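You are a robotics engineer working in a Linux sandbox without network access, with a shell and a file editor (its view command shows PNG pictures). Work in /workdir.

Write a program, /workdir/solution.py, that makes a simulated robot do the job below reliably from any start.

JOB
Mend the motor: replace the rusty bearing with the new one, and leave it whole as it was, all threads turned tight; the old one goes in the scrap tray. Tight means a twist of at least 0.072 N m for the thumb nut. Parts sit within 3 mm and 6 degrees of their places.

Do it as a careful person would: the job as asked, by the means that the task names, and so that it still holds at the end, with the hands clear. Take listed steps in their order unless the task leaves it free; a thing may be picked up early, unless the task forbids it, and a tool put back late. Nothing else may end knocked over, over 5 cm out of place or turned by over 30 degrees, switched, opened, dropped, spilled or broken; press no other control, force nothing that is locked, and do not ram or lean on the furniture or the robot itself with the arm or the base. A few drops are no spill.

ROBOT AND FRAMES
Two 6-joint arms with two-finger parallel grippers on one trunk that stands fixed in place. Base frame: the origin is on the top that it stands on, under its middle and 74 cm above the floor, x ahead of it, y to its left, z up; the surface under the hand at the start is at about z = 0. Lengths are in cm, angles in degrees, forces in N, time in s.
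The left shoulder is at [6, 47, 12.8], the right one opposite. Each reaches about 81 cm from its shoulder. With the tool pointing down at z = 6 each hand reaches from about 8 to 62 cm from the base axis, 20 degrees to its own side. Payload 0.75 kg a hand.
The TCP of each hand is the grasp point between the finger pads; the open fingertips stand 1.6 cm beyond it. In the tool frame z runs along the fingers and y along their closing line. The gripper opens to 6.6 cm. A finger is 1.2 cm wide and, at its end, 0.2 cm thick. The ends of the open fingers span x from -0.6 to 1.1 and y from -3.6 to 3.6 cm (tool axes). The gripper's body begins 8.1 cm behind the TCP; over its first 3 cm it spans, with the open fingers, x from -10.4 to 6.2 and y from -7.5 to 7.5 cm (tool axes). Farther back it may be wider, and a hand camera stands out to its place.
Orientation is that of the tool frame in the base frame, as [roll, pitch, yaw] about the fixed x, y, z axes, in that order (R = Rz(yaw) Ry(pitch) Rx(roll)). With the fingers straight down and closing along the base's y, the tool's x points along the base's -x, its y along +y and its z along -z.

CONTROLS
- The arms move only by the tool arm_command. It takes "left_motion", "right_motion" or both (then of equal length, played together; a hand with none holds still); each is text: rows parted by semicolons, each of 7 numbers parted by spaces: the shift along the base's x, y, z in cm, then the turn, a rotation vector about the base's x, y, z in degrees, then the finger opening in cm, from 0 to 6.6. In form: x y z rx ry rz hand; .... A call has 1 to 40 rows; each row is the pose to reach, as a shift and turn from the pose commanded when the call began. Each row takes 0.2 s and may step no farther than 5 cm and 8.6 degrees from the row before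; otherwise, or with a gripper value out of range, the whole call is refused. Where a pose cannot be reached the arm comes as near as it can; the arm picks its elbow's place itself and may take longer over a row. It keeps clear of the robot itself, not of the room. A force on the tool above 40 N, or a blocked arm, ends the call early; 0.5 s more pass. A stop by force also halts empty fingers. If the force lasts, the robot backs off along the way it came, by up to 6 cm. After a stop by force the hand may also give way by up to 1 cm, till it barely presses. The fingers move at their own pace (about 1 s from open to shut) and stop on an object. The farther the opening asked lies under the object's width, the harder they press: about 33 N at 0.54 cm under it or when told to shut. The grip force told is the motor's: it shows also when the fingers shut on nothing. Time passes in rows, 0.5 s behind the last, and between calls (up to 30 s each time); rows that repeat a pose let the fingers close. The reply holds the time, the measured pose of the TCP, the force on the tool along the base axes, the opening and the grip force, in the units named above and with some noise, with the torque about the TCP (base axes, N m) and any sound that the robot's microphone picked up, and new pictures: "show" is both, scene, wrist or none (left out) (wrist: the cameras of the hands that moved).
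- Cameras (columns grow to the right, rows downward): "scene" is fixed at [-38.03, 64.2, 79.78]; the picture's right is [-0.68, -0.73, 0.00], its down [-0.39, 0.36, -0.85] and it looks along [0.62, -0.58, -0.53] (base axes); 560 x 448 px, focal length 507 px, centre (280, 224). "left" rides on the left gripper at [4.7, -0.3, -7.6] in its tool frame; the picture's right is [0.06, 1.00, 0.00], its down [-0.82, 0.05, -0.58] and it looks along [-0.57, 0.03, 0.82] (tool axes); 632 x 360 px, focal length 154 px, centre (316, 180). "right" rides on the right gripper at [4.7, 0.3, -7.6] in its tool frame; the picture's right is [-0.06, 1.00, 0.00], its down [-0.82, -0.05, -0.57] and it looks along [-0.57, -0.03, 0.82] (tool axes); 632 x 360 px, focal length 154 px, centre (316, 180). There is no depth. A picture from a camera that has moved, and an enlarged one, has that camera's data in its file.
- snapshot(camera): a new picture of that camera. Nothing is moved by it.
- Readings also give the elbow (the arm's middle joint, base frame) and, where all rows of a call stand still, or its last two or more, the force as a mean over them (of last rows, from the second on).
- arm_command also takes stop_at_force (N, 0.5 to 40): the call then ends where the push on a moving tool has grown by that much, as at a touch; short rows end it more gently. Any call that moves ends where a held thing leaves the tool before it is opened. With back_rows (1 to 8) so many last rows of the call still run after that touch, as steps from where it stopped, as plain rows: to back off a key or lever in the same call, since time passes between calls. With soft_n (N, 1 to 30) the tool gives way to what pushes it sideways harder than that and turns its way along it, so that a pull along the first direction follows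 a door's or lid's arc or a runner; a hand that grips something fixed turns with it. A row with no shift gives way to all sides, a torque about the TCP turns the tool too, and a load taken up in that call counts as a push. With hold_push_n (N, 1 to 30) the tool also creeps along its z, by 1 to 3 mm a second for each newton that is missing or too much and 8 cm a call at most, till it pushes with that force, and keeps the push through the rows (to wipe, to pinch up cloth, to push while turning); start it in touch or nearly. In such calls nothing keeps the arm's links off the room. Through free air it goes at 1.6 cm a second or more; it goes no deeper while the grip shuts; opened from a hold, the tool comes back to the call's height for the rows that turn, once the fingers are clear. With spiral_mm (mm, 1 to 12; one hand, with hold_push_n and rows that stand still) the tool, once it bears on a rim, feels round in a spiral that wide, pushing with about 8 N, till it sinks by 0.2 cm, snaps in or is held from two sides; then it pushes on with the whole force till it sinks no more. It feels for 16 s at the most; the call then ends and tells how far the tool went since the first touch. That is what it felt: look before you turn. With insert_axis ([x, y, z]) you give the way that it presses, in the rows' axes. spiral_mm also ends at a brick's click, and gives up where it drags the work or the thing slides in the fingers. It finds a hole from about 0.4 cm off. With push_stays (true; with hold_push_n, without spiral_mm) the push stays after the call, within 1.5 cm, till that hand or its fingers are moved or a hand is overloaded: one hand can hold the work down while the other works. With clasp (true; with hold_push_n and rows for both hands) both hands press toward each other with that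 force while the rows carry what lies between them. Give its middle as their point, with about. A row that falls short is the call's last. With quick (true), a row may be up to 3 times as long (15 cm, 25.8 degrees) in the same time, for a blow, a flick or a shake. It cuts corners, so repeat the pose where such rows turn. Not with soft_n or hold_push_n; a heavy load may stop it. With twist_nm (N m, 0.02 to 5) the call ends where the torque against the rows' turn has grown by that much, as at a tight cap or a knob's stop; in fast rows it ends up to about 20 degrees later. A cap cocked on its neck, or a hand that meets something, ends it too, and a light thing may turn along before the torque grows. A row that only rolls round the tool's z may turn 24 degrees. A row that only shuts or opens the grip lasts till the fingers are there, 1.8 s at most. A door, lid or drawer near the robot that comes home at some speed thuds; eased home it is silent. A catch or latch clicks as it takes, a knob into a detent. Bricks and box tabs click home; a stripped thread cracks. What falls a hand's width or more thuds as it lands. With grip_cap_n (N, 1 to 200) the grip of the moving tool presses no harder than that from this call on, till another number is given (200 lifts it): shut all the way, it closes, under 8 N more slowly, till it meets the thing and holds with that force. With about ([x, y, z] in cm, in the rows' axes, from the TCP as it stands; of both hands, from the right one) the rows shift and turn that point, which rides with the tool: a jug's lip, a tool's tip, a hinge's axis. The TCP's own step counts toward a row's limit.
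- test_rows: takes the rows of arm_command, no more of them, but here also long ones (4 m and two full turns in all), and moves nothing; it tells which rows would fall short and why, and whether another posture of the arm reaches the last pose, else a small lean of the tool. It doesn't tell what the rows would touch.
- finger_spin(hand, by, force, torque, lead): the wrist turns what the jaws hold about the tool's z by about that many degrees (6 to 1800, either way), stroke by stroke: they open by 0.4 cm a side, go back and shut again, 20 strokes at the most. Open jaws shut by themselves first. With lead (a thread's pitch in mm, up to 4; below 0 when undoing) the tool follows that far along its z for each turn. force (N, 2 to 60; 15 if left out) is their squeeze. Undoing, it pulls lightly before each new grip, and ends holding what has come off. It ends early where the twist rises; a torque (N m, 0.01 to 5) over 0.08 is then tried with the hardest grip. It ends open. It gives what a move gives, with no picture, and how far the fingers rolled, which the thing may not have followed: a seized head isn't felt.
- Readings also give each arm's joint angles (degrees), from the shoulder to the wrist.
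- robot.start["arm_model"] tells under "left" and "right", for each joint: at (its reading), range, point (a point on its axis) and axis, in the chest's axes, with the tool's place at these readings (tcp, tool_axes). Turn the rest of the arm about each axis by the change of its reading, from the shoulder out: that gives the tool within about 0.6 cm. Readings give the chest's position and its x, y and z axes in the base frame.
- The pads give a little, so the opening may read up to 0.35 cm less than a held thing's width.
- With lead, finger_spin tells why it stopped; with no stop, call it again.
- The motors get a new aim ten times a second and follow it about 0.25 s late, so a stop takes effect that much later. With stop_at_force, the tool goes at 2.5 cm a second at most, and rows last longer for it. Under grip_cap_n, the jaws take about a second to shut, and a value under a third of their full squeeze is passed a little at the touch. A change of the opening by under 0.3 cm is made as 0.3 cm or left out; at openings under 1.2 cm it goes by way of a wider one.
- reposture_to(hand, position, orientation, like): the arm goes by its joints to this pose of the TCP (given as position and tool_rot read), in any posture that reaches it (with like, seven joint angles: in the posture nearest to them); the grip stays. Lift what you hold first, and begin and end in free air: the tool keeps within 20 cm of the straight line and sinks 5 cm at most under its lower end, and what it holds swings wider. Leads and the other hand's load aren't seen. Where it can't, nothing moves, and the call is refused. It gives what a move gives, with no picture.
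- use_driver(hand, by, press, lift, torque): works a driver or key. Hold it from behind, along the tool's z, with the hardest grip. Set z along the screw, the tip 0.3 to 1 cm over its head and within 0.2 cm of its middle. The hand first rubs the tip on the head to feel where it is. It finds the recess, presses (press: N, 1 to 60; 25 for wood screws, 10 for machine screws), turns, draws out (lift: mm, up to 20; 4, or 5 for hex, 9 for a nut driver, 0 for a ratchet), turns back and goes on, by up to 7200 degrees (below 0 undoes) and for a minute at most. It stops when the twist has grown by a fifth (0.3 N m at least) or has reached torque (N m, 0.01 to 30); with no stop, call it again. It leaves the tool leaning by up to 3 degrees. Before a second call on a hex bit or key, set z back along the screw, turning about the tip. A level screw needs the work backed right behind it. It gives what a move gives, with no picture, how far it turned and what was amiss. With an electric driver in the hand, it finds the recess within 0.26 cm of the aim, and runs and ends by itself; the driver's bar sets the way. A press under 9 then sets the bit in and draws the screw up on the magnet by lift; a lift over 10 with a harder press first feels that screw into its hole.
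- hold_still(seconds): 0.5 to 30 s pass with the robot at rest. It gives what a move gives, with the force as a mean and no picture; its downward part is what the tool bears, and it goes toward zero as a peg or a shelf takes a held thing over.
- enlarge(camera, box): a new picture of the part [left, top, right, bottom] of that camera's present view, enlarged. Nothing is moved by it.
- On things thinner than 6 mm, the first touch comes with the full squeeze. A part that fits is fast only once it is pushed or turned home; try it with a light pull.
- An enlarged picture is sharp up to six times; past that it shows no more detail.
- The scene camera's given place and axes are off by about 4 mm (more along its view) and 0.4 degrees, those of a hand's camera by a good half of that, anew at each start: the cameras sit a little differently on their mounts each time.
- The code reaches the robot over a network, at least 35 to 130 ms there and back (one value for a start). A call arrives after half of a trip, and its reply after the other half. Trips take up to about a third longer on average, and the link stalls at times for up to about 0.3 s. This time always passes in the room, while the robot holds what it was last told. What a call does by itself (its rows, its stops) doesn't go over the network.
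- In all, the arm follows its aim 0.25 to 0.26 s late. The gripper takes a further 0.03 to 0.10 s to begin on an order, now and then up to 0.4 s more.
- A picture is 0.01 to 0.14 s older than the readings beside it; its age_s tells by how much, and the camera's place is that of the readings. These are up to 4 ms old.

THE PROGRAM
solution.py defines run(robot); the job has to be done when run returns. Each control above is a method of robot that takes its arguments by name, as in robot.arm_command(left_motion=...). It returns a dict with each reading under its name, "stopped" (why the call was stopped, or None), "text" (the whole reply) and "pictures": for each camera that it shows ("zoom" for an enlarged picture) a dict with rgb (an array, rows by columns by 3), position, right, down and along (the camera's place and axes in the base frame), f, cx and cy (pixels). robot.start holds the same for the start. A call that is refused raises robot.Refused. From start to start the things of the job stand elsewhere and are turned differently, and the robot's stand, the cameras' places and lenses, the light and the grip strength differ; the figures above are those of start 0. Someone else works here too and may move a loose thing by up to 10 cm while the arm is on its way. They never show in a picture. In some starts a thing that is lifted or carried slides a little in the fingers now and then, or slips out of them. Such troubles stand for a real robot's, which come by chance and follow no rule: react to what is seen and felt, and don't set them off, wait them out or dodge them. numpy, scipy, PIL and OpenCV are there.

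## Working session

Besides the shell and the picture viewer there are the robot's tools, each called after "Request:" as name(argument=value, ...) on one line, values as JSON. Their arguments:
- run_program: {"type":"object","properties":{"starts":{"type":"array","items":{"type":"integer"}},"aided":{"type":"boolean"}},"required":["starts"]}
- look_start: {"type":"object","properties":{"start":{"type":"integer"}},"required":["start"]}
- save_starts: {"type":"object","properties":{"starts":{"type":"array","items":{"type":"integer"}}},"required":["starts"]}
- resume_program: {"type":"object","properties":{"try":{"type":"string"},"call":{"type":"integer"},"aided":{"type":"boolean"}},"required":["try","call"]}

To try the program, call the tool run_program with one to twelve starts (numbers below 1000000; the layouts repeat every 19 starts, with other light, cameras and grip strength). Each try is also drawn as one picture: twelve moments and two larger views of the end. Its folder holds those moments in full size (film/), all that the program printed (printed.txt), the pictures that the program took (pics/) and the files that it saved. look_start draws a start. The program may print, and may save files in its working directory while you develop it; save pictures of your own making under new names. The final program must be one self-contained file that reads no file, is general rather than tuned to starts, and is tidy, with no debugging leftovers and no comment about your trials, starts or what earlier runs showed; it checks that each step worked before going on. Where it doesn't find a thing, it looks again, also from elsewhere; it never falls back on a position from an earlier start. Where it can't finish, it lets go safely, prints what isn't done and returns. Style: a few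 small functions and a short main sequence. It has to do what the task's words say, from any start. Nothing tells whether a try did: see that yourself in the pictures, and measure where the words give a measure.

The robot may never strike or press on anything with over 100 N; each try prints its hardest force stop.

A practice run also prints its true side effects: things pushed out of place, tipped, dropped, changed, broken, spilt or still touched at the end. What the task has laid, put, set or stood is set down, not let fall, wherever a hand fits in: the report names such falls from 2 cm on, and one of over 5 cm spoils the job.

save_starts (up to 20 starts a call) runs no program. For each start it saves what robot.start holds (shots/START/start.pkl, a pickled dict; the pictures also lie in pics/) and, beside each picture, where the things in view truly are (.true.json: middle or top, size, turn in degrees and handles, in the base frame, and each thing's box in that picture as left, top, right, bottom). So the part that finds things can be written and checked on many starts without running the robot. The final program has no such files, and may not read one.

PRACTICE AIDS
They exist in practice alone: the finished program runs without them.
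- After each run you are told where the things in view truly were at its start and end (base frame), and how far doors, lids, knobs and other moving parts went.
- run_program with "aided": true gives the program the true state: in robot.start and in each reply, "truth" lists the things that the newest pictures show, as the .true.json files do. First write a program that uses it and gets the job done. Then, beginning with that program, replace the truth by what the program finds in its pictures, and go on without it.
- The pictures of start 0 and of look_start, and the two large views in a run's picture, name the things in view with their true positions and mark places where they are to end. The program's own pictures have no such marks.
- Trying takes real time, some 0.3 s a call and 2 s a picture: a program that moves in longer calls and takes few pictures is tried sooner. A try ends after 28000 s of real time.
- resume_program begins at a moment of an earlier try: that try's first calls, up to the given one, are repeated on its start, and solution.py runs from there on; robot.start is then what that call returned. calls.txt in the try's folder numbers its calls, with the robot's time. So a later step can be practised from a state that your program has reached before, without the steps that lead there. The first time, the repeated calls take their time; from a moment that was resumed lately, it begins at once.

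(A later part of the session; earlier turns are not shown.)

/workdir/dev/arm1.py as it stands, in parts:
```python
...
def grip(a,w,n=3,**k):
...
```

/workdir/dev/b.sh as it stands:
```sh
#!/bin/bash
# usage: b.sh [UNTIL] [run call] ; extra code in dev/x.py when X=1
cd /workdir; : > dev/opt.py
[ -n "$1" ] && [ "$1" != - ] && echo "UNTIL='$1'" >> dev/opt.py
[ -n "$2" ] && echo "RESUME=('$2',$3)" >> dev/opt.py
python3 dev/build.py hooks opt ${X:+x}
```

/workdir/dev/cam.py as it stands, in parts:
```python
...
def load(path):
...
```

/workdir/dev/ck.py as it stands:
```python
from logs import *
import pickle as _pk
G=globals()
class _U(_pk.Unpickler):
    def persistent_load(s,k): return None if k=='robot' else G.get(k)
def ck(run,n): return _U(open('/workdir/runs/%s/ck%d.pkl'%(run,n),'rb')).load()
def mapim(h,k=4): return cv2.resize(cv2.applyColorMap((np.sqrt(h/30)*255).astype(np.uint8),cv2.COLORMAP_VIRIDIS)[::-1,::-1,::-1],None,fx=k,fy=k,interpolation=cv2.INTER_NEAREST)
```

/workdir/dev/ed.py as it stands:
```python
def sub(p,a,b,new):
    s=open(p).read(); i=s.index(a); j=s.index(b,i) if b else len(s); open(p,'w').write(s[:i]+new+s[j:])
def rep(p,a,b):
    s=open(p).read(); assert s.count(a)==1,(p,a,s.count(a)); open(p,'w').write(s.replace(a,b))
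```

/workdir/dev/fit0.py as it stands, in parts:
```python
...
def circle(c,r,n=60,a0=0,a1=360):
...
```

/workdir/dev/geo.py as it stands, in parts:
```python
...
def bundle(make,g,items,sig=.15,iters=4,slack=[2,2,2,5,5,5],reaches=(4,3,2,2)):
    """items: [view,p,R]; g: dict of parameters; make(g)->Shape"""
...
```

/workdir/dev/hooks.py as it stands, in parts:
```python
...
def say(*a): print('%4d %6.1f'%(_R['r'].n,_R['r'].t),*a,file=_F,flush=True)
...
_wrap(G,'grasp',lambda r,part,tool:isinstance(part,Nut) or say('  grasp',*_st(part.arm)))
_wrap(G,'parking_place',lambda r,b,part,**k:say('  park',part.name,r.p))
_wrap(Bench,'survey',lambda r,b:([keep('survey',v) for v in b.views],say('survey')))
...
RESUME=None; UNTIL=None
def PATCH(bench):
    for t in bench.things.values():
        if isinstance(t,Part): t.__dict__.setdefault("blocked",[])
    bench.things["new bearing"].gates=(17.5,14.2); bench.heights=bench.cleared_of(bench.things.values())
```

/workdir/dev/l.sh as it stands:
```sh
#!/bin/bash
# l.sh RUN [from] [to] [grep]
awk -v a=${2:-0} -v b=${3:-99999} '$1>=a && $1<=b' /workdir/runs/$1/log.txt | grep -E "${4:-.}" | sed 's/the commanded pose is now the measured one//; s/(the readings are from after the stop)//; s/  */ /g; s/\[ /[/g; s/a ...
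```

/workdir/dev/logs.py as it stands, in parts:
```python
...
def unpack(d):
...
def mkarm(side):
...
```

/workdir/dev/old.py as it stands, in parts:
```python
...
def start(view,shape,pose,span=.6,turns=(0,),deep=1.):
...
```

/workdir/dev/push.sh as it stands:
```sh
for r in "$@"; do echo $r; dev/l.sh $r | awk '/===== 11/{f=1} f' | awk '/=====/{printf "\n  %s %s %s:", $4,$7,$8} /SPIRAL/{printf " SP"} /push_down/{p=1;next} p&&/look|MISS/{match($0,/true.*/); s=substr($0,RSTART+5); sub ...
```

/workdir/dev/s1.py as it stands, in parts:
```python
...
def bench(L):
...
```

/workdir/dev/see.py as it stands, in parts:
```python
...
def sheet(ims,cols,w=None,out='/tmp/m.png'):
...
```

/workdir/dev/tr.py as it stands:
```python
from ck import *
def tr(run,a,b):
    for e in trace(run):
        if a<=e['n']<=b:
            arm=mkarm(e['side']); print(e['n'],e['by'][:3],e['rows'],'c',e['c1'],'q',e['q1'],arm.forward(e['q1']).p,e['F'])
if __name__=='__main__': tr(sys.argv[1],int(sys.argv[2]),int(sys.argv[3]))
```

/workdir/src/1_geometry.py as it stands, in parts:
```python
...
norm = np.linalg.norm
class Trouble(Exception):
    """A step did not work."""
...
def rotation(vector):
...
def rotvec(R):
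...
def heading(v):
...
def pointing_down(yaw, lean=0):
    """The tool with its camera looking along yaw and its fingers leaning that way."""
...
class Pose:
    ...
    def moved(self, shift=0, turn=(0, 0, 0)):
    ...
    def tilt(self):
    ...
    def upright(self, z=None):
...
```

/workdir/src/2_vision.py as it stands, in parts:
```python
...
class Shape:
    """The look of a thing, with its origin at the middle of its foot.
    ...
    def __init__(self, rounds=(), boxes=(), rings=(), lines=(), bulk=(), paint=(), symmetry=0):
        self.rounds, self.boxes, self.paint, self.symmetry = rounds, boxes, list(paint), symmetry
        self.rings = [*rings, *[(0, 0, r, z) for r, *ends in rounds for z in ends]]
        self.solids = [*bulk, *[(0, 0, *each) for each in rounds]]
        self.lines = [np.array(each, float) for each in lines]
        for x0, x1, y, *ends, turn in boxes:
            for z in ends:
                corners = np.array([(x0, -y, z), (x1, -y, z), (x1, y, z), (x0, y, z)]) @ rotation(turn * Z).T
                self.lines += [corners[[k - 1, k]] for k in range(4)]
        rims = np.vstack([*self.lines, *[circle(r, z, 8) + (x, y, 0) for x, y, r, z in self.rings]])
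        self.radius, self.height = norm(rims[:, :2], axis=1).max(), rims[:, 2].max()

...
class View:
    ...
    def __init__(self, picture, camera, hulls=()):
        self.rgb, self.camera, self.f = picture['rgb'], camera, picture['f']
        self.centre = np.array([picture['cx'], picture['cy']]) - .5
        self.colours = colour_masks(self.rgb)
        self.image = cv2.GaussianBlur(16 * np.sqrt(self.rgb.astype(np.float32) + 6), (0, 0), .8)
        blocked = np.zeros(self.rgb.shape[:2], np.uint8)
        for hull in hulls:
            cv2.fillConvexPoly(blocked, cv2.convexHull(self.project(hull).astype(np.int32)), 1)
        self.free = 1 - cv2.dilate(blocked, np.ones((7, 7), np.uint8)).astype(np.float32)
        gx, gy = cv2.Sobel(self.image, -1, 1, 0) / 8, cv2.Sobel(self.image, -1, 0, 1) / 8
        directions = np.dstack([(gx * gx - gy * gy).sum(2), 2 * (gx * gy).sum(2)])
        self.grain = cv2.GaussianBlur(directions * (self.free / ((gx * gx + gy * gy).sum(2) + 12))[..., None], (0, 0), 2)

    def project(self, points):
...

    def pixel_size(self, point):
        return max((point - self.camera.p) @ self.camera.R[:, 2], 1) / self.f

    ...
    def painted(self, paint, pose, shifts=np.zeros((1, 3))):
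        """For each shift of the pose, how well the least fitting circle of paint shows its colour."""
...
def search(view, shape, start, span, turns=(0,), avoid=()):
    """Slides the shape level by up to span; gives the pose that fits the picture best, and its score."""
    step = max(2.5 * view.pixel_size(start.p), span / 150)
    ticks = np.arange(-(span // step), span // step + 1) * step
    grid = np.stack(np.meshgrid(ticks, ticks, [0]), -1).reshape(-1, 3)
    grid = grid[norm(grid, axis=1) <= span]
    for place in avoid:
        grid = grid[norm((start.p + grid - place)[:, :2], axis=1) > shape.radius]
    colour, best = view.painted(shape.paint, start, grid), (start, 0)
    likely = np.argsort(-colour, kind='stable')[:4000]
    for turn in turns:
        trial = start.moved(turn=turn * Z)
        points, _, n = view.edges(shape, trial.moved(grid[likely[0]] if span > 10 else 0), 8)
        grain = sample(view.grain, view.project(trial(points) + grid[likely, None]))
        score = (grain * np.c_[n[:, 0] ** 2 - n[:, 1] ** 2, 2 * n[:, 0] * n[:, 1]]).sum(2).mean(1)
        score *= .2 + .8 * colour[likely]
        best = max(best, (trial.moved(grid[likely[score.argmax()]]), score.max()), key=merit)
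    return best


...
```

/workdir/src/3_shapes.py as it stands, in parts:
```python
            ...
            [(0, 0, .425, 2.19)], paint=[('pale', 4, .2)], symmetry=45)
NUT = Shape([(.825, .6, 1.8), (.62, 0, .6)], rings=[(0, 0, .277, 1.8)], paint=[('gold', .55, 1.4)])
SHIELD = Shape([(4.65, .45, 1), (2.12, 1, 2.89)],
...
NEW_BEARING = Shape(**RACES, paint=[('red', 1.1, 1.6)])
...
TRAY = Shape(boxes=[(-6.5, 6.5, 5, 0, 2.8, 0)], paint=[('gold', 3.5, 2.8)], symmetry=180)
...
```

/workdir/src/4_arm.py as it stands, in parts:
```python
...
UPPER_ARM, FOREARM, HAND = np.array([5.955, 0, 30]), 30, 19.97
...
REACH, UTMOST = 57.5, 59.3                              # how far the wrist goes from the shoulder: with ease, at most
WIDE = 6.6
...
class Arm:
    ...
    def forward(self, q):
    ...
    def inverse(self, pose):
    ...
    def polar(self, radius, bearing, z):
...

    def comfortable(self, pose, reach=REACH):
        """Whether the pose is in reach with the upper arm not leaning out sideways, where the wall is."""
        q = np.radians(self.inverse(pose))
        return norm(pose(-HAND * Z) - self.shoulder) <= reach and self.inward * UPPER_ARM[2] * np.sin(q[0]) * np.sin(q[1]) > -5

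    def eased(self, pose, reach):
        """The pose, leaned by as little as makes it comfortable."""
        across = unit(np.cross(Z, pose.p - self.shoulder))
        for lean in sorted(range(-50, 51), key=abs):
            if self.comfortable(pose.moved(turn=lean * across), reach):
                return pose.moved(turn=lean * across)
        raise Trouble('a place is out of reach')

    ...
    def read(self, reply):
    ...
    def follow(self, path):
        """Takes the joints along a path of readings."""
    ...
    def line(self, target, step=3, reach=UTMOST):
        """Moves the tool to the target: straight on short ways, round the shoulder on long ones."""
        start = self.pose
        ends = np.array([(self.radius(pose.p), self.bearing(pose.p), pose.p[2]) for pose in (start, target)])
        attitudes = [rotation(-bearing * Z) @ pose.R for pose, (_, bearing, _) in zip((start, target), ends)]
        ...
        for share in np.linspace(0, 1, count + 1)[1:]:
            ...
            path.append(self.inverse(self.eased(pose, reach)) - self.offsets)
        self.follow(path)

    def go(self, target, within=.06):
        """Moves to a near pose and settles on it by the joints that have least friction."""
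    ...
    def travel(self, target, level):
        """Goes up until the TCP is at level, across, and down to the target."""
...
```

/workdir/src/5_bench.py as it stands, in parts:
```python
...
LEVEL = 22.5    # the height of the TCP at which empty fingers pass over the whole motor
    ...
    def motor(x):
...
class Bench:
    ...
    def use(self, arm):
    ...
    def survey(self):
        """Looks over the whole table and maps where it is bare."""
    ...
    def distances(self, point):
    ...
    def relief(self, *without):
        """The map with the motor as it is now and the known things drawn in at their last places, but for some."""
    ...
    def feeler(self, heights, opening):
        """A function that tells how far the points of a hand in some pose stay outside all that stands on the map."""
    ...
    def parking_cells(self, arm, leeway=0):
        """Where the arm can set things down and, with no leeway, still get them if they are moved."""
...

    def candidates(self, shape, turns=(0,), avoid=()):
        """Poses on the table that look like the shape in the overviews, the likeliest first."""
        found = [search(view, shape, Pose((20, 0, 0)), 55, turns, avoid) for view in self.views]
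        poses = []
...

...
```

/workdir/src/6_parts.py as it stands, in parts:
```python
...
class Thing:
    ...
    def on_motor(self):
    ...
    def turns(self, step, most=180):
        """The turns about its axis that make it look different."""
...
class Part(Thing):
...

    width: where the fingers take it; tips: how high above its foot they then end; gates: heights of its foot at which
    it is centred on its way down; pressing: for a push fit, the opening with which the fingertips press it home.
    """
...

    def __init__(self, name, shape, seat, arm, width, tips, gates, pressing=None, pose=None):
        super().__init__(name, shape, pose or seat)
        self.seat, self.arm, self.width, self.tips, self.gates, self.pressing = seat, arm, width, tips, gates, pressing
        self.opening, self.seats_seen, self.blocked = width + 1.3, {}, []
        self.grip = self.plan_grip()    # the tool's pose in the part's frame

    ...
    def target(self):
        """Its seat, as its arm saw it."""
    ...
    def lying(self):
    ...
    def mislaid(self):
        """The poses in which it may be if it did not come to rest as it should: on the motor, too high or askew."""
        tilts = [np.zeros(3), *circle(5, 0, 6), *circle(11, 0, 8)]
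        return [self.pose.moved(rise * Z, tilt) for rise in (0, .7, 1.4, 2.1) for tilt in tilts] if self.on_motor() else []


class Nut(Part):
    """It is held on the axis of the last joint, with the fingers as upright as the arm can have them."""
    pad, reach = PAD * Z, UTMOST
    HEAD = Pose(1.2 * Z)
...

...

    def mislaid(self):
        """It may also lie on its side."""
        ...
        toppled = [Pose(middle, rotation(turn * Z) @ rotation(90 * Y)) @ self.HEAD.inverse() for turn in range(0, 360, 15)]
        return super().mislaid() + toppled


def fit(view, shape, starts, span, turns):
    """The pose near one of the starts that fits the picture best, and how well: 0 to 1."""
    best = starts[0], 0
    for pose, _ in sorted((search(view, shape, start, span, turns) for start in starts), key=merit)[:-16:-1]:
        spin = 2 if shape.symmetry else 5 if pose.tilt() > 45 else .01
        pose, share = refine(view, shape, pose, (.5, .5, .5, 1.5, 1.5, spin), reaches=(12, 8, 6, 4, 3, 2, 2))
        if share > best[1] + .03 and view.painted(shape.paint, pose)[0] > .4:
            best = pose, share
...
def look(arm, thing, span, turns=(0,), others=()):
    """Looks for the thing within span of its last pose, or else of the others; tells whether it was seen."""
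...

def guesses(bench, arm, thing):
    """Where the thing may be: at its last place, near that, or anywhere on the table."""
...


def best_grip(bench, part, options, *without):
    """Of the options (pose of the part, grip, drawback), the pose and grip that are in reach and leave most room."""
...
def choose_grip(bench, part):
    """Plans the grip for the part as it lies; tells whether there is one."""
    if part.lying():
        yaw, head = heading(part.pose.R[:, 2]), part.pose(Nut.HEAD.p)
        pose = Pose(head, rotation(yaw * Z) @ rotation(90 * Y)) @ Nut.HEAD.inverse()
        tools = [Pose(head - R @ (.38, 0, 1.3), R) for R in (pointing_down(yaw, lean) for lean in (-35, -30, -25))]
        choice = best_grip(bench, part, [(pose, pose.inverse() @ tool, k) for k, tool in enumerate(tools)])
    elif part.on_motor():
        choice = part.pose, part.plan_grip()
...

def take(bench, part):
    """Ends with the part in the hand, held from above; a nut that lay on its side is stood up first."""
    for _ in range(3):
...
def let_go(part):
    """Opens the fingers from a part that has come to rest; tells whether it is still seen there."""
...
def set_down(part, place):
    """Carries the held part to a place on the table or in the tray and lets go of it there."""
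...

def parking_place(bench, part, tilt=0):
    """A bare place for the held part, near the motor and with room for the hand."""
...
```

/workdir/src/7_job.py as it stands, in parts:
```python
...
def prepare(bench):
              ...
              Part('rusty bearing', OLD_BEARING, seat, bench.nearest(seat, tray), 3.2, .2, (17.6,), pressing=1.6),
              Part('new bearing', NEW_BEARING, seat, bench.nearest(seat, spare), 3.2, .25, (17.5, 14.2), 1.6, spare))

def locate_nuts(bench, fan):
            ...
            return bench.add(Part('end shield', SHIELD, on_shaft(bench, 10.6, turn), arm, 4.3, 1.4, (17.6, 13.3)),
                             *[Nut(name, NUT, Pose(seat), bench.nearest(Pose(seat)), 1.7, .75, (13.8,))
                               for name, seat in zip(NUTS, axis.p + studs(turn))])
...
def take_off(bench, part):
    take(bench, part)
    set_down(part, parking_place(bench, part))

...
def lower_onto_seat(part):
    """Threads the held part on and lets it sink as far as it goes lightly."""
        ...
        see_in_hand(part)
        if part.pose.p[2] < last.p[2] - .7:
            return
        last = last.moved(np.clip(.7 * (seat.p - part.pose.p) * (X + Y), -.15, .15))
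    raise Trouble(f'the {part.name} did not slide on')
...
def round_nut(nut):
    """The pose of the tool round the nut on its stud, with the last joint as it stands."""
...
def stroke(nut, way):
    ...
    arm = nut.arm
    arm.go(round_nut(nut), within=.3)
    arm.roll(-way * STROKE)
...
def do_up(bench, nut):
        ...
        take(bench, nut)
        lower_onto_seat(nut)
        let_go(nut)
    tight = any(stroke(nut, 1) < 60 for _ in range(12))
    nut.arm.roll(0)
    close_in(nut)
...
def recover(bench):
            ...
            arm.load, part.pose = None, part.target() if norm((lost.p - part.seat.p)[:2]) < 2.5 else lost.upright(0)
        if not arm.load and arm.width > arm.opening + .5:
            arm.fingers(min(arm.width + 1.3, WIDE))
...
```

```bash
cd /workdir && python3 - <<'E'
exec(open('dev/ed.py').read())
p='src/4_arm.py'
sub(p,"    def comfortable(","    def eased(",'''    def comfortable(self, pose, reach=REACH):
        """Whether the pose is in reach with the wrist bent down and the elbow not leaning out to where the wall is."""
        q = self.inverse(pose)
        elbow_out = -self.inward * UPPER_ARM[2] * np.sin(np.radians(q[:2])).prod()
        return norm(pose(-HAND * Z) - self.shoulder) <= reach and elbow_out < 5 and q[4] > 12 and abs(q[3]) < 115

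''')
sub(p,"        ends = np.array([(self.radius(pose.p)","        self.follow(path)",'''        ends = np.array([(self.radius(end.p), self.bearing(end.p), end.p[2], self.inverse(end)[5]) for end in (start, target)])
        leans = [rotation(-bearing * Z) @ end.R @ rotation(-roll * Z) for end, (_, bearing, _, roll) in zip((start, target), ends)]
        turn, path = rotvec(leans[1] @ leans[0].T), []
        count = int(max(norm(target.p - start.p) / step, norm(turn) / 5, np.ptp(ends[:, [1, 3]], axis=0).sum() / 7)) + 1
        for share in np.linspace(0, 1, count + 1)[1:]:
            radius, bearing, z, roll = ends[0] + share * (ends[1] - ends[0])
            R = rotation(bearing * Z) @ rotation(share * turn) @ leans[0] @ rotation(roll * Z)
            path.append(self.inverse(self.eased(Pose(self.polar(radius, bearing, z), R), reach)) - self.offsets)
''')

p='src/2_vision.py'
rep(p,'''        blocked = np.zeros(self.rgb.shape[:2], np.uint8)
        for hull in hulls:
            cv2.fillConvexPoly(blocked, cv2.convexHull(self.project(hull).astype(np.int32)), 1)
        self.free = 1 - cv2.dilate(blocked, np.ones((7, 7), np.uint8)).astype(np.float32)
''','''        self.free = self.outside(hulls)
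''')
rep(p,'''    def pixel_size(''','''    def outside(self, hulls):
        covered = np.zeros(self.rgb.shape[:2], np.uint8)
        for hull in hulls:
            cv2.fillConvexPoly(covered, cv2.convexHull(self.project(hull).astype(np.int32)), 1)
        return 1 - cv2.dilate(covered, np.ones((7, 7), np.uint8)).astype(np.float32)

    def pixel_size(''')
rep(p,"axis=1) > shape.radius]","axis=1) > shape.radius + .7]")

p='src/6_parts.py'
rep(p,'''it is centred on its way down; pressing: for a push fit, the opening with which the fingertips press it home.''',
'''it is centred on its way down; proud: how far above its seat it may stay until it is pressed or turned home;
    pressing: for a push fit, the opening with which the fingertips press it home.''')
rep(p,"gates, pressing=None, pose=None):","gates, proud=.55, pressing=None, pose=None):")
rep(p,'''        self.seat, self.arm, self.width, self.tips, self.gates, self.pressing = seat, arm, width, tips, gates, pressing
        self.opening, self.seats_seen, self.blocked = width + 1.3, {}, []
''','''        self.seat, self.arm, self.width, self.opening, self.tips = seat, arm, width, width + 1.3, tips
        self.gates, self.proud, self.pressing = gates, proud, pressing
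        self.seats_seen, self.blocked = {}, []
''')
sub(p,"        tilts = [np.zeros(3), *circle(5","\n\nclass Nut",'''        tilts = [np.zeros(3), *circle(5, 0, 6), *circle(11, 0, 8)]
        poses = [self.pose, *[self.target().moved(rise * Z) for rise in (0, .7, 1.4, 2.1)]]
        return [pose.moved(turn=tilt) for pose in poses for tilt in tilts] if self.on_motor() else []
''')
sub(p,"def guesses(","def best_grip(",'''def oversee(arm, point):
    """Brings the hand's camera over a point, at a height that is clear of everything."""
    bearing, radius = arm.bearing(point), np.clip(arm.radius(point) - 6, 22, 44)
    arm.travel(Pose(arm.polar(radius, bearing, LEVEL), pointing_down(bearing)), LEVEL)


def rough_places(bench, arm, thing):
    """Poses on the table that look like the thing from afar: first near its last place, then anywhere."""
    last, tray = thing.pose.upright(0), bench.things['scrap tray']
    taken = [other.pose.p for other in bench.things.values() if other is not thing and other.shape.rounds == thing.shape.rounds]
    same_colour = [] if thing is tray else [tray.pose(np.vstack(TRAY.lines))]
    oversee(arm, last.p)
    view = arm.view()
    view.colours['gold'] *= view.outside(same_colour)
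    for _ in range(2):
        pose, _ = search(view, thing.shape, last, 15, thing.turns(8), taken)
        taken.append(pose.p)
        yield pose
    bench.survey()
    for view in bench.views:
        view.colours['gold'] *= view.outside(same_colour)
    yield from bench.candidates(thing.shape, thing.turns(8), taken[:-2])[:4]


def guesses(bench, arm, thing):
    """Where the thing may be: at its last place, or at others where it shows from above."""
    last = thing.pose
    yield last
    for thing.pose in rough_places(bench, arm, thing):
        oversee(bench.use(arm), thing.pose.p)
        if look(arm, thing, 2.5, thing.turns(4), thing.mislaid()):
            yield thing.pose
    thing.pose = last


''')
sub(p,"    if part.lying():\n        yaw, head","    elif part.on_motor():",'''    if part.lying():
        choice = best_grip(bench, part, part.side_grips())
''')
rep(p,'''        return super().mislaid() + toppled
''','''        return super().mislaid() + toppled

    def side_grips(self):
        """Options for best_grip as it lies; the first, which slant towards its foot, let it be stood up at once."""
        yaw, head = heading(self.pose.R[:, 2]), self.pose(self.HEAD.p)
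        pose = Pose(head, rotation(yaw * Z) @ rotation(90 * Y)) @ self.HEAD.inverse()
        ways = [(0, -35), (0, -28), (0, -22), (0, 0), (180, 0), (0, 20), (180, -20), *product((90, -90), (0, 12, 24))]
        tools = [Pose(head, pointing_down(yaw + turn, lean)) @ Pose((-.38, 0, -1.15)) for turn, lean in ways]
        return [(pose, pose.inverse() @ tool, 10 * k + 200 * (k > 2)) for k, tool in enumerate(tools)]
''')
sub(p,"def parking_place(",None,'''def squared(part):
    """The turn of the upright part in which the fingers that hold it close along y."""
    return rotation((90 - heading(part.grip.R[:, 1])) * Z)


def parking_place(bench, part, attitude):
    """A bare place near the motor, with room for the hand; the attitude counts from the shoulder's direction."""
    arm, heights = part.arm, bench.relief(part)
    feel, room = bench.feeler(heights, part.opening), bench.CELL * distance_transform_edt(heights == 0) - part.shape.radius
    worth = 10 * np.minimum(room, 3.5 + part.shape.height / 2) - bench.distances(bench.motor.p)
    for leeway, gap, turn in [(0, 2, 0), *product([5], (2, 1), (0, 40, -40, 80, -80))]:
        usable = (room > gap) & bench.parking_cells(arm, leeway)
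        for place in bench.CELLS[usable][np.argsort(-worth[usable])][::3]:
            pose = Pose(place + part.shape.radius * norm(attitude[:2, 2]) * Z, rotation((arm.bearing(place) + turn) * Z) @ attitude)
            if feel(pose @ part.grip).min() > gap + 1 and arm.comfortable(pose @ part.grip):
                return pose
    raise Trouble(f'there is no room for the {part.name}')


def park(bench, part):
    set_down(part, parking_place(bench, part, squared(part)))


def stand_up(bench, nut):
    """Sets down a nut that is held from the side: so nearly upright that it rights itself, or else lying handier."""
    slant, sideways = np.degrees(np.arccos(-nut.grip.R[2, 2])), rotation(100 * Z)
    if slant < 74:
        attitude = sideways @ rotation((slant - 47) * Y) @ squared(nut)
    else:
        attitude = min((R @ rotation(90 * Y) for R in (sideways, sideways.T)), key=lambda R: (R @ nut.grip.R)[0, 0])
    set_down(nut, parking_place(bench, nut, attitude))
''')

p='src/7_job.py'
rep(p,"    take(bench, part)\n    set_down(part, parking_place(bench, part))","    take(bench, part)\n    park(bench, part)")
rep(p,"            set_down(part, parking_place(bench, part))","            park(bench, part)")
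rep(p,"(17.5, 14.2), 1.6, spare)","(17.5, 14.2), 2.2, 1.6, spare)")
rep(p,"1.7, .75, (13.8,))","1.7, .75, (13.8,), proud=.95)")
rep(p,'''        if part.pose.p[2] < last.p[2] - .7:
            return
''','''        error = seat.inverse() @ part.pose
        cocked = part.shape is NEW_BEARING and error.tilt() > 2.5 and not seek
        if -.4 < error.p[2] < part.proud and norm(error.p[:2]) < .4 and not cocked:
            return
''')
rep(p,"arm.go(round_nut(nut), within=.3)","arm.go(round_nut(nut).moved(.25 * Z), within=.3)")
rep(p,'''        lower_onto_seat(nut)
        let_go(nut)
''','''        lower_onto_seat(nut)
        if not let_go(nut):
            raise Trouble(f'the {nut.name} did not stay on its stud')
''')
rep(p,"arm.width > arm.opening + .5:","arm.width > arm.opening + .15:")
rep('dev/hooks.py',"lambda r,b,part,**k:say('  park'","lambda r,b,part,*a:say('  park'")
E
grep -h "w0\.\|w-0" runs/04*/log.txt | cut -c1-150 | head; cd dev; cat > a_.py <<'E'
from ck import *
a=mkarm('right'); q=np.array([30,10,90,10,80,20.]); 
print(rotvec((a.forward(q)@Pose(R=rotation(10*Z))).R@a.forward(q+[0,0,0,0,0,10]).R.T))
L=[e for e in load('045_start0') if e['tag']=='look' and 'nut' in e['name'] and (e['n'] in (641,899,903,905,912,916) or e['ok'] and e['n']<900)]
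I=[[unpack(e['view']),Pose(*e['pose'])] for e in L[::2]+L[-5:]]; print(len(I))
mk=lambda g:Shape([(g['r'],g['n'],g['h']),(g['nr'],0,g['n'])],rings=[(0,0,g['b'],g['h']),(0,0,g['b'],0)]); g=dict(r=.825,h=1.8,n=.6,nr=.57,b=.277)
g=bundle(mk,g,I,fixed=('r',),iters=5)
E
python3 a_.py
```

```text
 260  326.5   roll -160 57 [31.75  5.4  13.95] F [-1.7  4.   1.1] w0.00 Tz -0.03
 961 1331.0   strain -4 21.56 [25.24  3.83 21.37] F [-2.8  4.1  3.6] w0.78
 962 1331.9   strain -7 21.07 [25.27  3.83 21.35] F [ 2.1 -5.  18.5] w0.78
 963 1332.7   strain -10 21.05 [25.29  3.83 21.34] F [ 1.2 -6.1 20.6] w0.78
 964 1333.5   strain -13 21.04 [25.23  3.82 21.24] F [  3.7 -11.8  25.2] w0.78
1051 1460.9   strain -4 21.45 [35.54 -6.08 21.42] F [ 4.1  6.1 13.3] w0.75
1052 1461.9   strain -7 21.12 [35.48 -6.18 21.42] F [ 6.3  8.8 20.4] w0.75
1053 1462.9   strain -10 21.12 [35.44 -6.29 21.36] F [-0.3  2.1 14.2] w0.75
1054 1463.8   strain -13 21.06 [35.46 -6.19 21.31] F [ 7.8 14.4 22.4] w0.75
 819 1059.6   roll 160 58 [38.75 -0.85 13.94] F [-0.6 -2.   4.1] w0.00 Tz -0.01
[-0. -0.  0.]
26
3 {'r': 0.825, 'h': 1.817, 'n': 0.609, 'nr': 0.57, 'b': 0.283} score [0.86 0.86 0.86 0.85 0.79 0.81 0.82 0.85 0.85 0.88 0.86 0.57 0.84 0.88 0.87 0.88 0.9  0.78 0.88 0.8  0.87 0.54 0.8  0.78 0.87 0.83] rms 0.30
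4 {'r': 0.825, 'h': 1.819, 'n': 0.61, 'nr': 0.57, 'b': 0.284} score [0.87 0.86 0.87 0.86 0.8  0.82 0.82 0.85 0.86 0.84 0.87 0.57 0.81 0.84 0.86 0.88 0.93 0.76 0.87 0.8  0.89 0.56 0.8  0.78 0.89 0.82] rms 0.30
```

```bash
cd /workdir && python3 - <<'E'
exec(open('dev/ed.py').read())
rep('src/3_shapes.py',"NUT = Shape([(.825, .6, 1.8), (.62, 0, .6)], rings=[(0, 0, .277, 1.8)],","NUT = Shape([(.825, .61, 1.82), (.57, 0, .61)], rings=[(0, 0, .284, z) for z in (0, 1.82)],")
sub('dev/hooks.py',"def PATCH",None,'''def PATCH(bench):
    for t in bench.things.values():
        if isinstance(t,Part): t.__dict__.setdefault("proud",.95 if 'nut' in t.name else 2.2 if 'new' in t.name else .55)
''')
E
cd dev; python3 tr.py 045_start0 904 911 | sed 's/  */ /g'; cat > a_.py <<'E'
from ck import *
b,_,_=ck('045_start0',845)
V=[unpack(e['view']) for e in load('045_start0') if e['tag']=='survey' and e['n']==890]
tray=b.things['scrap tray']
for v in V:
    v.colours['gold']*=v.outside([tray.pose(np.vstack(TRAY.lines))])
    av=[]
    for k in range(3):
        p,s=search(v,NUT,Pose((20,0,0)),55,(0,),av); av.append(p.p); print(p.p[:2],'%.2f c%.2f'%(s,v.painted(NUT.paint,p)[0]),end=' | ')
    p,s=search(v,NUT,Pose((5.7,-21.5,0)),2); print('AT',p.p[:2],'%.2f c%.2f'%(s,v.painted(NUT.paint,p)[0]))
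sheet([np.where(v.colours['gold'][...,None]>0,np.uint8([255,0,255]),v.rgb)[:360,:560] for v in V[1:]],3)
E
python3 a_.py; ls ../runs/045_start0/ck*
```

```text
904 ['follow', 'line', 'close_in'] 3 c [ 85.4 18.46 113.83 3.78 82.56 4.3 ] q [ 85.42 20.1 113.08 3.42 82.98 3.9 ] [ 6.9 -20.97 2.3 ] [-0.6, 1.7, 3.2]
906 ['follow', 'go', 'new'] 1 c [ 85.4 18.46 114.15 3.78 81.72 4.3 ] q [ 85.18 20.08 113.21 3.76 82.82 3.7 ] [ 6.89 -20.99 2.26] [0.9, 7.5, 16.2]
907 ['follow', 'go', 'new'] 1 c [ 85.4 18.46 113.51 3.78 82.46 4.3 ] q [ 85.12 20.08 113.21 3.81 82.82 3.7 ] [ 6.9 -20.99 2.26] [0.3, -0.6, 11.7]
908 ['follow', 'go', 'new'] 1 c [ 85.4 18.46 113.2 3.78 83. 4.3 ] q [ 85.16 20.08 113.21 3.75 82.82 3.6 ] [ 6.9 -20.99 2.26] [0.0, -1.3, 1.9]
909 ['follow', 'go', 'new'] 1 c [ 85.4 18.46 112.9 3.78 83.54 4.3 ] q [ 85.14 20.09 112.77 3.63 83.69 3.7 ] [ 6.95 -20.96 2.51] [-0.3, -7.3, 0.9]
910 ['fingers', 'grasp', 'new'] 1 c [ 85.4 18.46 112.9 3.78 83.54 4.3 ] q [ 85.15 20.16 112.67 3.64 83.71 4. ] [ 6.95 -20.92 2.5 ] [-1.3, -7.7, 1.0]
911 ['follow', 'line', 'pick_up'] 2 c [ 85.4 15.21 112.13 3.63 86.56 4.6 ] q [ 85.07 18.79 112.17 3.58 86.19 4. ] [ 6.99 -21.07 3.73] [0.4, -0.8, -5.7]
[44.06 -9.36] 0.20 c0.99 | [32.03 -2.67] 0.20 c1.00 | [ 46.06 -10.69] 0.16 c0.98 | AT [  4.82 -20.62] 0.00 c0.00
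[-25.27 -10.81] 0.11 c0.63 | [-17.84 -11.49] 0.08 c0.30 | [-23.24 -10.81] 0.08 c0.47 | AT [  4.2  -20.75] 0.01 c0.00
[ 29.91 -16.8 ] 0.10 c0.41 | [25.17 13.35] 0.07 c0.19 | [30.34 14.21] 0.06 c0.12 | AT [  5.7 -21.5] 0.00 c0.00
[43.74  7.46] 0.18 c1.00 | [45.1   8.82] 0.12 c0.90 | [  5.76 -21.03] 0.25 c0.78 | AT [  6.19 -21.01] 0.25 c0.85
[  6.4  -21.08] 0.17 c0.57 | [ 15.92 -24.48] 0.04 c0.25 | [ 26.12 -31.96] 0.04 c0.00 | AT [  6.58 -21.5 ] 0.23 c0.60
[29.6  17.45] 0.29 c1.00 | [29.6 15.7] 0.27 c1.00 | [29.6  19.19] 0.26 c1.00 | AT [  5.7 -21.5] 0.00 c0.00
[32.52 -6.83] 0.12 c0.96 | [ 42.76 -13.09] 0.09 c0.97 | [33.66 -7.97] 0.06 c0.71 | AT [  4.53 -21.5 ] 0.03 c0.56
../runs/045_start0/ck109.pkl
../runs/045_start0/ck138.pkl
../runs/045_start0/ck161.pkl
../runs/045_start0/ck165.pkl
../runs/045_start0/ck263.pkl
../runs/045_start0/ck363.pkl
../runs/045_start0/ck447.pkl
../runs/045_start0/ck476.pkl
../runs/045_start0/ck486.pkl
../runs/045_start0/ck517.pkl
../runs/045_start0/ck577.pkl
../runs/045_start0/ck617.pkl
../runs/045_start0/ck759.pkl
../runs/045_start0/ck83.pkl
../runs/045_start0/ck845.pkl
```

View /tmp/m.png

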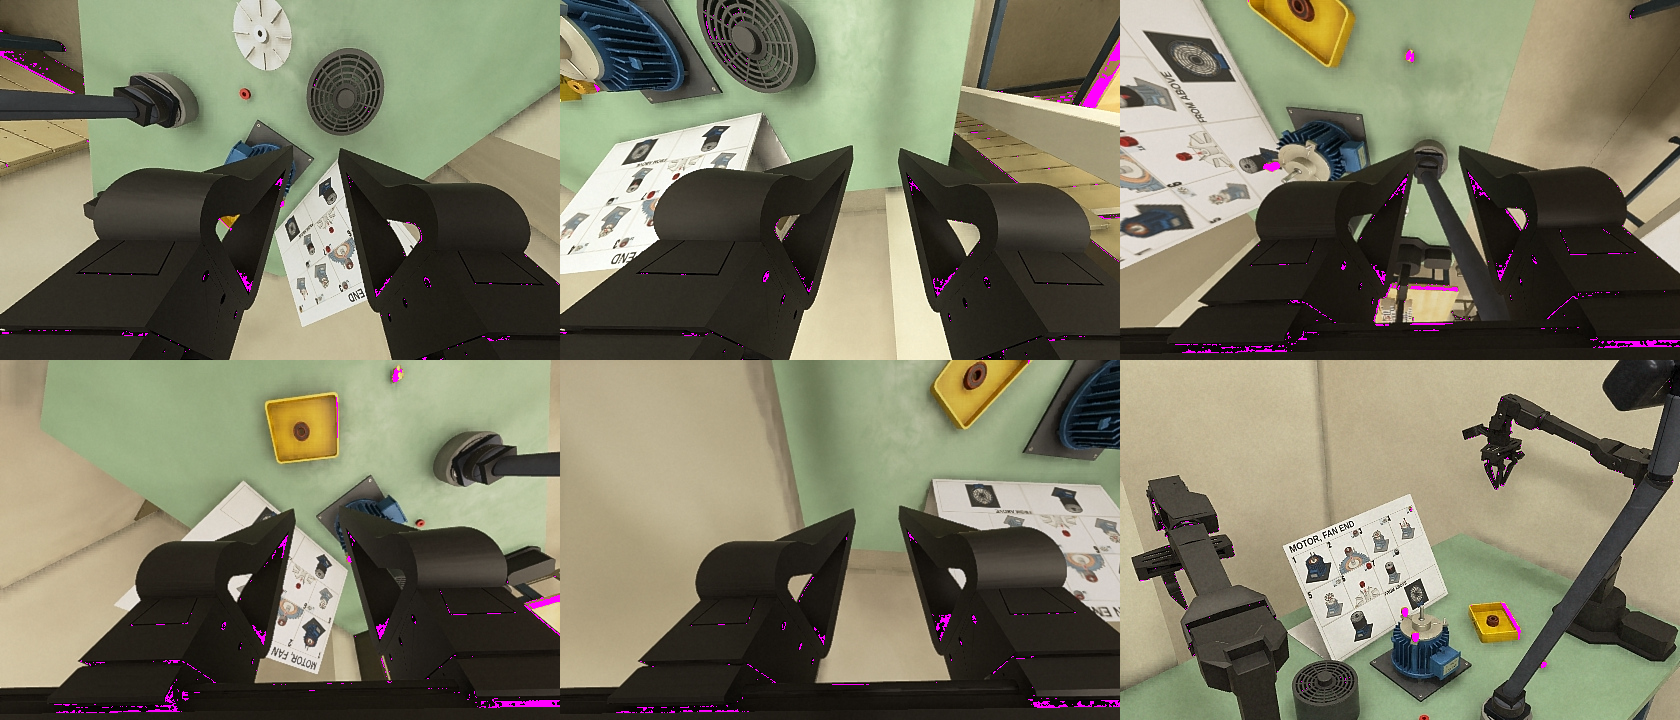

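```bash
cd /workdir && python3 - <<'E'
exec(open('dev/ed.py').read())
p='src/6_parts.py'
rep(p,"Pose((-.38, 0, -1.15))","Pose((-.25, 0, -1.3))")
sub(p,"def rough_places(","def guesses(",'''def rough_places(bench, arm, thing):
    """Poses on the table that look like the thing from afar: first near its last place, then anywhere."""
    last, tried, colour = thing.pose.upright(0), [], thing.shape.paint[0][0]
    alike = [other.pose(other.shape.rims) for other in bench.things.values()
             if other is not thing and other.shape.paint[0][0] == colour]
    oversee(arm, last.p)
    view = arm.view()
    view.colours[colour] *= view.outside(alike)
    for _ in range(2):
        pose, _ = search(view, thing.shape, last, 15, thing.turns(8), tried)
        tried.append(pose.p)
        yield pose
    bench.survey()
    for view in bench.views:
        view.colours[colour] *= view.outside(alike)
    yield from bench.candidates(thing.shape, thing.turns(8))[:4]


''')
p='src/2_vision.py'
rep(p,'''        rims = np.vstack([*self.lines, *[circle(r, z, 8) + (x, y, 0) for x, y, r, z in self.rings]])
        self.radius, self.height = norm(rims[:, :2], axis=1).max(), rims[:, 2].max()''','''        self.rims = np.vstack([*self.lines, *[circle(r, z, 12) + (x, y, 0) for x, y, r, z in self.rings]])
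        self.radius, self.height = norm(self.rims[:, :2], axis=1).max(), self.rims[:, 2].max()''')
p='src/5_bench.py'
rep(p,"def candidates(self, shape, turns=(0,), avoid=()):","def candidates(self, shape, turns=(0,)):")
rep(p,"55, turns, avoid)","55, turns)")
E
dev/b.sh - 045_start0 845
```

```text
1421 lines
```

Request:
resume_program(try="045_start0", call=845, aided=true)

```text
start 0: the program ran to its end; ended at 1498 s after 296 calls; force stops 1, the hardest at 40 N; side effects: none; picture: runs/046_start0/film.png
truly, at the start (base frame, cm): new bearing middle [9.5, -6.6, 0.8], turned -85.0 degrees; fan wheel middle [25.0, -1.0, 14.8], turned -90.0 degrees; fan cowl middle [25.0, -1.0, 14.3], turned -90.0 degrees; scrap tray top [22.8, -25.6, 0.4], turned 146.0 degrees; scrap tray middle [22.8, -25.6, 1.4], turned 146.0 degrees; leaflet middle [49.1, -6.4, 13.3], turned -87.0 degrees
truly, at the end (base frame, cm): end shield middle [25.7, -1.0, 12.1], turned -91.0 degrees; fan wheel middle [25.0, -1.0, 14.8], turned -90.0 degrees; thumb nut middle [22.3, -5.7, 12.5], turned 2.0 degrees; thumb nut middle [22.3, 3.7, 12.5], turned 177.0 degrees; thumb nut middle [30.4, -1.0, 12.5], turned -107.0 degrees; fan cowl middle [25.0, -1.0, 14.3], turned -90.0 degrees; rusty bearing middle [23.4, -25.9, 1.2], turned -89.0 degrees; scrap tray top [22.8, -25.5, 0.4], turned 146.0 degrees; scrap tray middle [22.8, -25.5, 1.4], turned 146.0 degrees; leaflet middle [49.1, -6.4, 13.3], turned -87.0 degrees
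finished take the hands away 1141 1497.6
[]
```

```bash
cd /workdir; dev/l.sh 046_start0 0 945 | cut -c1-165;  dev/l.sh 046_start0 985 | grep -v roll | cut -c1-150
```

```text
 845 0.0 ===== 15 do up the third
 853 1149.5 MISS third r 2 [13.11 -19.65 0.08] tilt [0. 0.] yaw 7.8 0.00/0.00 rel [0.18 -0.34 5.42] w3.02 
 860 1158.2 MISS third r 2.5 [17.89 -8.49 0. ] tilt [0. 0.] yaw 7.8 0.00/0.00 rel [-5.62 -0.04 22.66] w3.02 
 863 1162.3 MISS* third r 2.5 [15.69 -24.34 0.82] tilt [48.8 -30. ] yaw 148.5 0.50/1.00 rel [-11.87 0.58 18.31] w3.02 
 888 1192.7 survey
 893 1202.4 look* third r 2.5 [5.8 -22.05 0.68] tilt [15.1 55.3] yaw 74.6 0.73/0.68 rel [-12.28 -0.11 18.02] w3.02 true [5.2, -21.4] foot 0.0 tilt 90 yaw -16.0
 896 1207.1 look third r 2 [5.65 -22.12 0.69] tilt [14.6 55.4] yaw 75.2 0.86/0.93 rel [0.04 -0.24 4.98] w3.02 true [5.2, -21.4] foot 0.0 tilt 90 yaw -16.0
 898 1208.6 look third r 0.5 [5.64 -22.07 0.8 ] tilt [14.6 55.4] yaw 75.2 0.84/1.00 rel [1.09 0.12 2.2 ] w3.02 true [5.2, -21.4] foot 0.0 tilt 90 yaw -16.0
 905 1214.2 look third r 0.4 [5.34 -22.37 2.12] tilt [14.3 55.5] yaw -106.4 0.94/1.00 rel [1.2 -0.01 2.01] w1.51 true [4.9, -21.7] foot 1.1 tilt 91 yaw 161.0
 905 1214.2 park third [8.5 -18.5 0.12]
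 909 1223.7 look third r 0.4 [8.63 -18.01 4.39] tilt [-7.4 -1.8] yaw -175.5 0.84/1.00 rel [1.16 -0.02 2.04] w1.51 true [8.0, -18.3] foot 4.2 tilt 8 yaw -12.0
 913 1229.9 push_down [9.11 -18.67 2.45] F [-0.4 0.1 3.6] w1.51
 916 1231.6 MISS third r 0.6 [7.95 -18.69 -0.24] tilt [-7.4 0.2] yaw -175.4 0.48/1.00 rel [1.05 -0.08 2.71] w3.02 true [8.1, -19.0] foot 0.0 tilt 0 yaw -12.0
 921 1243.0 look third r 2 [8.7 -18.64 0.08] tilt [-0.8 -0.9] yaw -25.5 0.92/1.00 rel [-0.04 -0.21 5.78] w3.02 true [8.1, -19.0] foot 0.0 tilt 0 yaw -12.0
 923 1244.4 look third r 0.5 [8.76 -18.61 0.06] tilt [-1.4 -1.2] yaw -25.5 0.80/1.00 rel [-0.13 -0.13 2.77] w3.02 true [8.1, -19.0] foot 0.0 tilt 0 yaw -12.0
 927 1247.2 look third r 0.4 [8.79 -18.93 1.34] tilt [0.5 0.4] yaw -25.8 0.86/1.00 rel [-0.04 -0.01 2.47] w1.53 true [8.1, -19.3] foot 1.4 tilt 1 yaw -12.0
 932 1254.5 look third r 0.4 [23.07 -4.82 14.83] tilt [-0.6 0.1] yaw 0.2 0.81/1.00 rel [-0.03 -0.01 2.45] w1.53 true [22.5, -5.3] foot 14.8 tilt 1 yaw 14.0
 945 1267.2 push_down [22.81 -5.32 14.5 ] F [-0.4 -0.5 8.1] w1.51
 993 1343.7 STOP  row 14 (right hand): the torque grew by the amount asked; 
1002 1354.1 STOP  row 2 (right hand): the torque grew by the amount asked; 
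1009 1360.5 look third r 0.5 [22.87 -5.24 11.56] tilt [-0.1 0.2] yaw 0.0 0.80/1.00 rel [0.03 0.04 3.01] w3.04 true [22.3, -5.7] foot 11.6 tilt 0 yaw 2
1010 1361.4 ===== 16 fit the fan wheel
1018 1374.3 look fan wheel l 2 [11. 21.38 0.2 ] tilt [0.1 0.5] yaw -11.8 0.89/1.00 rel [0.92 0.22 5.92] w3.51 true [10.9, 21.6] foot 0.0 tilt 0 yaw -1
1020 1377.1 look fan wheel l 0.5 [10.98 21.37 0.18] tilt [0.1 0.5] yaw -11.8 0.90/1.00 rel [0.47 -0.09 2.6 ] w3.51 true [10.9, 21.6] foot 0.0 tilt 0 y
1022 1379.0 grasp [11.05 21.12 2.36] F [-1.1 1.7 4.2] w2.06
1024 1380.0 look fan wheel l 0.4 [11.04 21.65 1.65] tilt [0.2 0.1] yaw -11.4 0.90/1.00 rel [0.41 0. 2.15] w2.06 true [10.9, 21.9] foot 1.4 tilt 0 yaw 
1028 1385.6 look fan wheel l 0.4 [25.62 -0.79 18.59] tilt [-0.4 1.3] yaw 3.8 0.87/1.00 rel [0.39 0.01 2.16] w2.06 true [25.1, -1.3] foot 18.4 tilt 1 y
1034 1393.0 push_down [25.53 -0.87 17.78] F [-0.1 -0.2 3.3] w2.06
1035 1393.0 look fan wheel l 0.4 [25.51 -0.64 15.58] tilt [0.2 0.3] yaw 0.7 0.90/1.00 rel [0.39 0.01 2.16] w2.06 true [25.0, -1.0] foot 15.5 tilt 0 ya
1042 1401.7 push_down [25.52 -0.87 15.96] F [0.4 -1.5 3.5] w2.06
1043 1401.7 look fan wheel l 0.4 [25.46 -0.61 13.76] tilt [0.1 -0.6] yaw 0.8 0.85/1.00 rel [0.39 0.01 2.16] w2.06 true [25.0, -1.0] foot 13.6 tilt 1 y
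1046 1403.8 look fan wheel l 0.6 [25.49 -0.63 13.73] tilt [0.5 0.3] yaw 0.9 0.86/1.00 rel [0.35 -0.01 2.2 ] w3.55 true [25.0, -1.0] foot 13.6 tilt 0 y
1047 1404.8 ===== 17 fit the collar
1051 1410.3 look collar l 2 [12.4 10.68 0.12] tilt [-0.1 0.3] yaw -11.9 0.85/1.00 rel [0.71 0.15 5.16] w3.25 true [12.2, 10.9] foot 0.0 tilt 0 yaw -10
1053 1411.6 look collar l 0.5 [12.4 10.67 0.06] tilt [0.1 0.4] yaw -11.9 0.96/1.00 rel [0.3 -0. 2.38] w3.25 true [12.2, 10.9] foot 0.0 tilt 0 yaw -101
1055 1413.7 grasp [12.57 10.45 1.98] F [1. -0.9 3.6] w1.85
1057 1414.7 look collar l 0.4 [12.48 10.95 1.37] tilt [0.2 -0.1] yaw -11.6 0.96/1.00 rel [0.36 0.01 1.89] w1.85 true [12.2, 11.2] foot 1.3 tilt 1 yaw 
1061 1419.4 look collar l 0.4 [25.65 -0.79 18.27] tilt [0.4 -2.1] yaw 0.1 0.83/1.00 rel [0.37 0. 1.89] w1.85 true [25.1, -1.3] foot 18.2 tilt 1 yaw -8
1066 1426.1 push_down [25.47 -0.85 18. ] F [-0.4 3. 6.3] w1.87
1067 1426.1 look collar l 0.4 [25.5 -0.61 16.06] tilt [-0.4 -1.4] yaw -0.3 0.81/1.00 rel [0.38 0. 1.89] w1.87 true [25.0, -1.0] foot 16.0 tilt 2 yaw -
1070 1428.2 look collar l 0.6 [25.46 -0.59 16.08] tilt [0.6 -1.8] yaw -0.3 0.76/1.00 rel [0.33 -0.01 1.88] w3.25 true [25.0, -1.0] foot 16.1 tilt 0 ya
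1076 1434.9 strain -4 19.01 [25.8 -1.34 19. ] F [2.3 -7.2 15.1] w1.05
1077 1435.9 strain -7 18.75 [25.8 -1.33 18.99] F [1.7 -5.6 18.5] w1.05
1078 1436.7 strain -10 18.75 [25.79 -1.3 18.98] F [-1.9 4.1 12.4] w1.05
1079 1437.4 HEARD snap
1079 1437.4 strain -13 18.75 [25.77 -1.33 18.92] F [-1.9 5.2 12.3] w1.05
1083 1440.6 look collar l 2 [25.51 -0.58 15.92] tilt [0.2 -0.3] yaw -0.0 0.79/1.00 rel [0.8 0.05 4.67] w3.25 true [25.0, -1.0] foot 15.9 tilt 0 yaw -8
1085 1441.9 look collar l 0.5 [25.5 -0.61 15.94] tilt [1.2 -1.6] yaw 0.0 0.77/1.00 rel [0.32 -0.05 2.18] w3.25 true [25.0, -1.0] foot 15.9 tilt 0 yaw 
1086 1443.0 ===== 18 fit the fan cowl
1091 1449.9 look fan cowl l 2 [28.37 23.63 -0.05] tilt [-0. 0.1] yaw 21.8 0.95/1.00 rel [3.87 -0.13 13.79] w4.26 true [28.1, 23.4] foot 0.0 tilt 0 yaw
1093 1451.2 look fan cowl l 0.5 [28.38 23.57 0.02] tilt [0. 0.2] yaw 21.8 0.86/1.00 rel [3.27 -0.13 10.43] w4.26 true [28.1, 23.4] foot 0.0 tilt 0 yaw
1097 1454.7 grasp [28.39 23.57 10.58] F [1.2 -0.3 7.4] w2.90
1099 1455.6 look fan cowl l 0.4 [27.85 24.21 1.41] tilt [2. -2.] yaw 21.7 0.80/1.00 rel [3.36 -0.01 9.99] w2.90 true [27.7, 23.8] foot 0.9 tilt 3 yaw 
1104 1461.8 look fan cowl l 0.4 [25.7 -1.04 18.44] tilt [0.1 0.4] yaw 0.1 0.90/1.00 rel [3.37 -0.02 9.99] w2.90 true [25.2, -1.4] foot 18.5 tilt 0 yaw
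1109 1465.3 look fan cowl l 0.4 [25.5 -0.64 17.63] tilt [0. 0.1] yaw 0.1 0.88/1.00 rel [3.36 -0.01 9.99] w2.90 true [24.9, -1.1] foot 17.6 tilt 0 yaw 
1112 1467.4 look fan cowl l 0.4 [25.6 -0.75 14.18] tilt [-0.3 0.4] yaw -0.1 0.89/1.00 rel [3.36 -0.01 9.99] w2.90 true [25.0, -1.1] foot 14.2 tilt 0 y
1117 1474.2 push_down [25.43 -0.59 19.86] F [0.7 0.8 5.4] w2.90
1118 1474.2 look fan cowl l 0.4 [25.52 -0.73 9.31] tilt [-0.2 0.9] yaw 0.1 0.88/1.00 rel [3.4 0.01 9.98] w2.90 true [25.0, -0.9] foot 9.3 tilt 1 yaw -
1121 1476.3 look fan cowl l 0.6 [25.61 -0.76 9.3 ] tilt [-0. 0.3] yaw 0.1 0.88/1.00 rel [3.23 0.08 10.04] w4.28 true [25.0, -1.0] foot 9.3 tilt 0 yaw 
1127 1482.5 strain -4 21.29 [25.65 -1.02 21.39] F [4.3 -8.7 16.3] w0.80
1128 1483.4 strain -7 21.09 [25.64 -1.01 21.38] F [1.1 -2.7 14.8] w0.80
1129 1484.4 strain -10 21.08 [25.62 -0.91 21.33] F [-0.2 -5. 16.3] w0.80
1130 1485.3 HEARD snap
1130 1485.3 strain -13 21.03 [25.59 -0.92 21.3 ] F [0.3 -6.5 16.9] w0.82
1134 1488.8 look fan cowl l 2 [25.52 -0.71 9.13] tilt [-0. 0.3] yaw 0.0 0.96/1.00 rel [4. 0.12 13.04] w4.30 true [25.0, -1.0] foot 9.2 tilt 0 yaw -90.
1136 1489.9 look fan cowl l 0.5 [25.56 -0.74 9.15] tilt [-0. 0.3] yaw 0.0 0.93/1.00 rel [3.8 -0.13 10.75] w4.30 true [25.0, -1.0] foot 9.2 tilt 0 yaw 
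1137 1490.8 ===== 19 take the hands away
```

```bash
cd /workdir && python3 - <<'E'
exec(open('dev/ed.py').read())
p='src/6_parts.py'
sub(p,"    bearing, radius = arm.bearing(point), np.clip","\n\ndef rough_places",'''    bearing, radius, height = arm.bearing(point), np.clip(arm.radius(point), 32, 43), LEVEL + 5
    lean = np.degrees(np.arctan2(arm.radius(point) - radius, height))
    arm.opening = arm.opening if arm.load else WIDE
    arm.travel(Pose(arm.polar(radius, bearing, height), pointing_down(bearing, lean)), LEVEL)
''')
E
dev/b.sh -
```

```text
1422 lines
```

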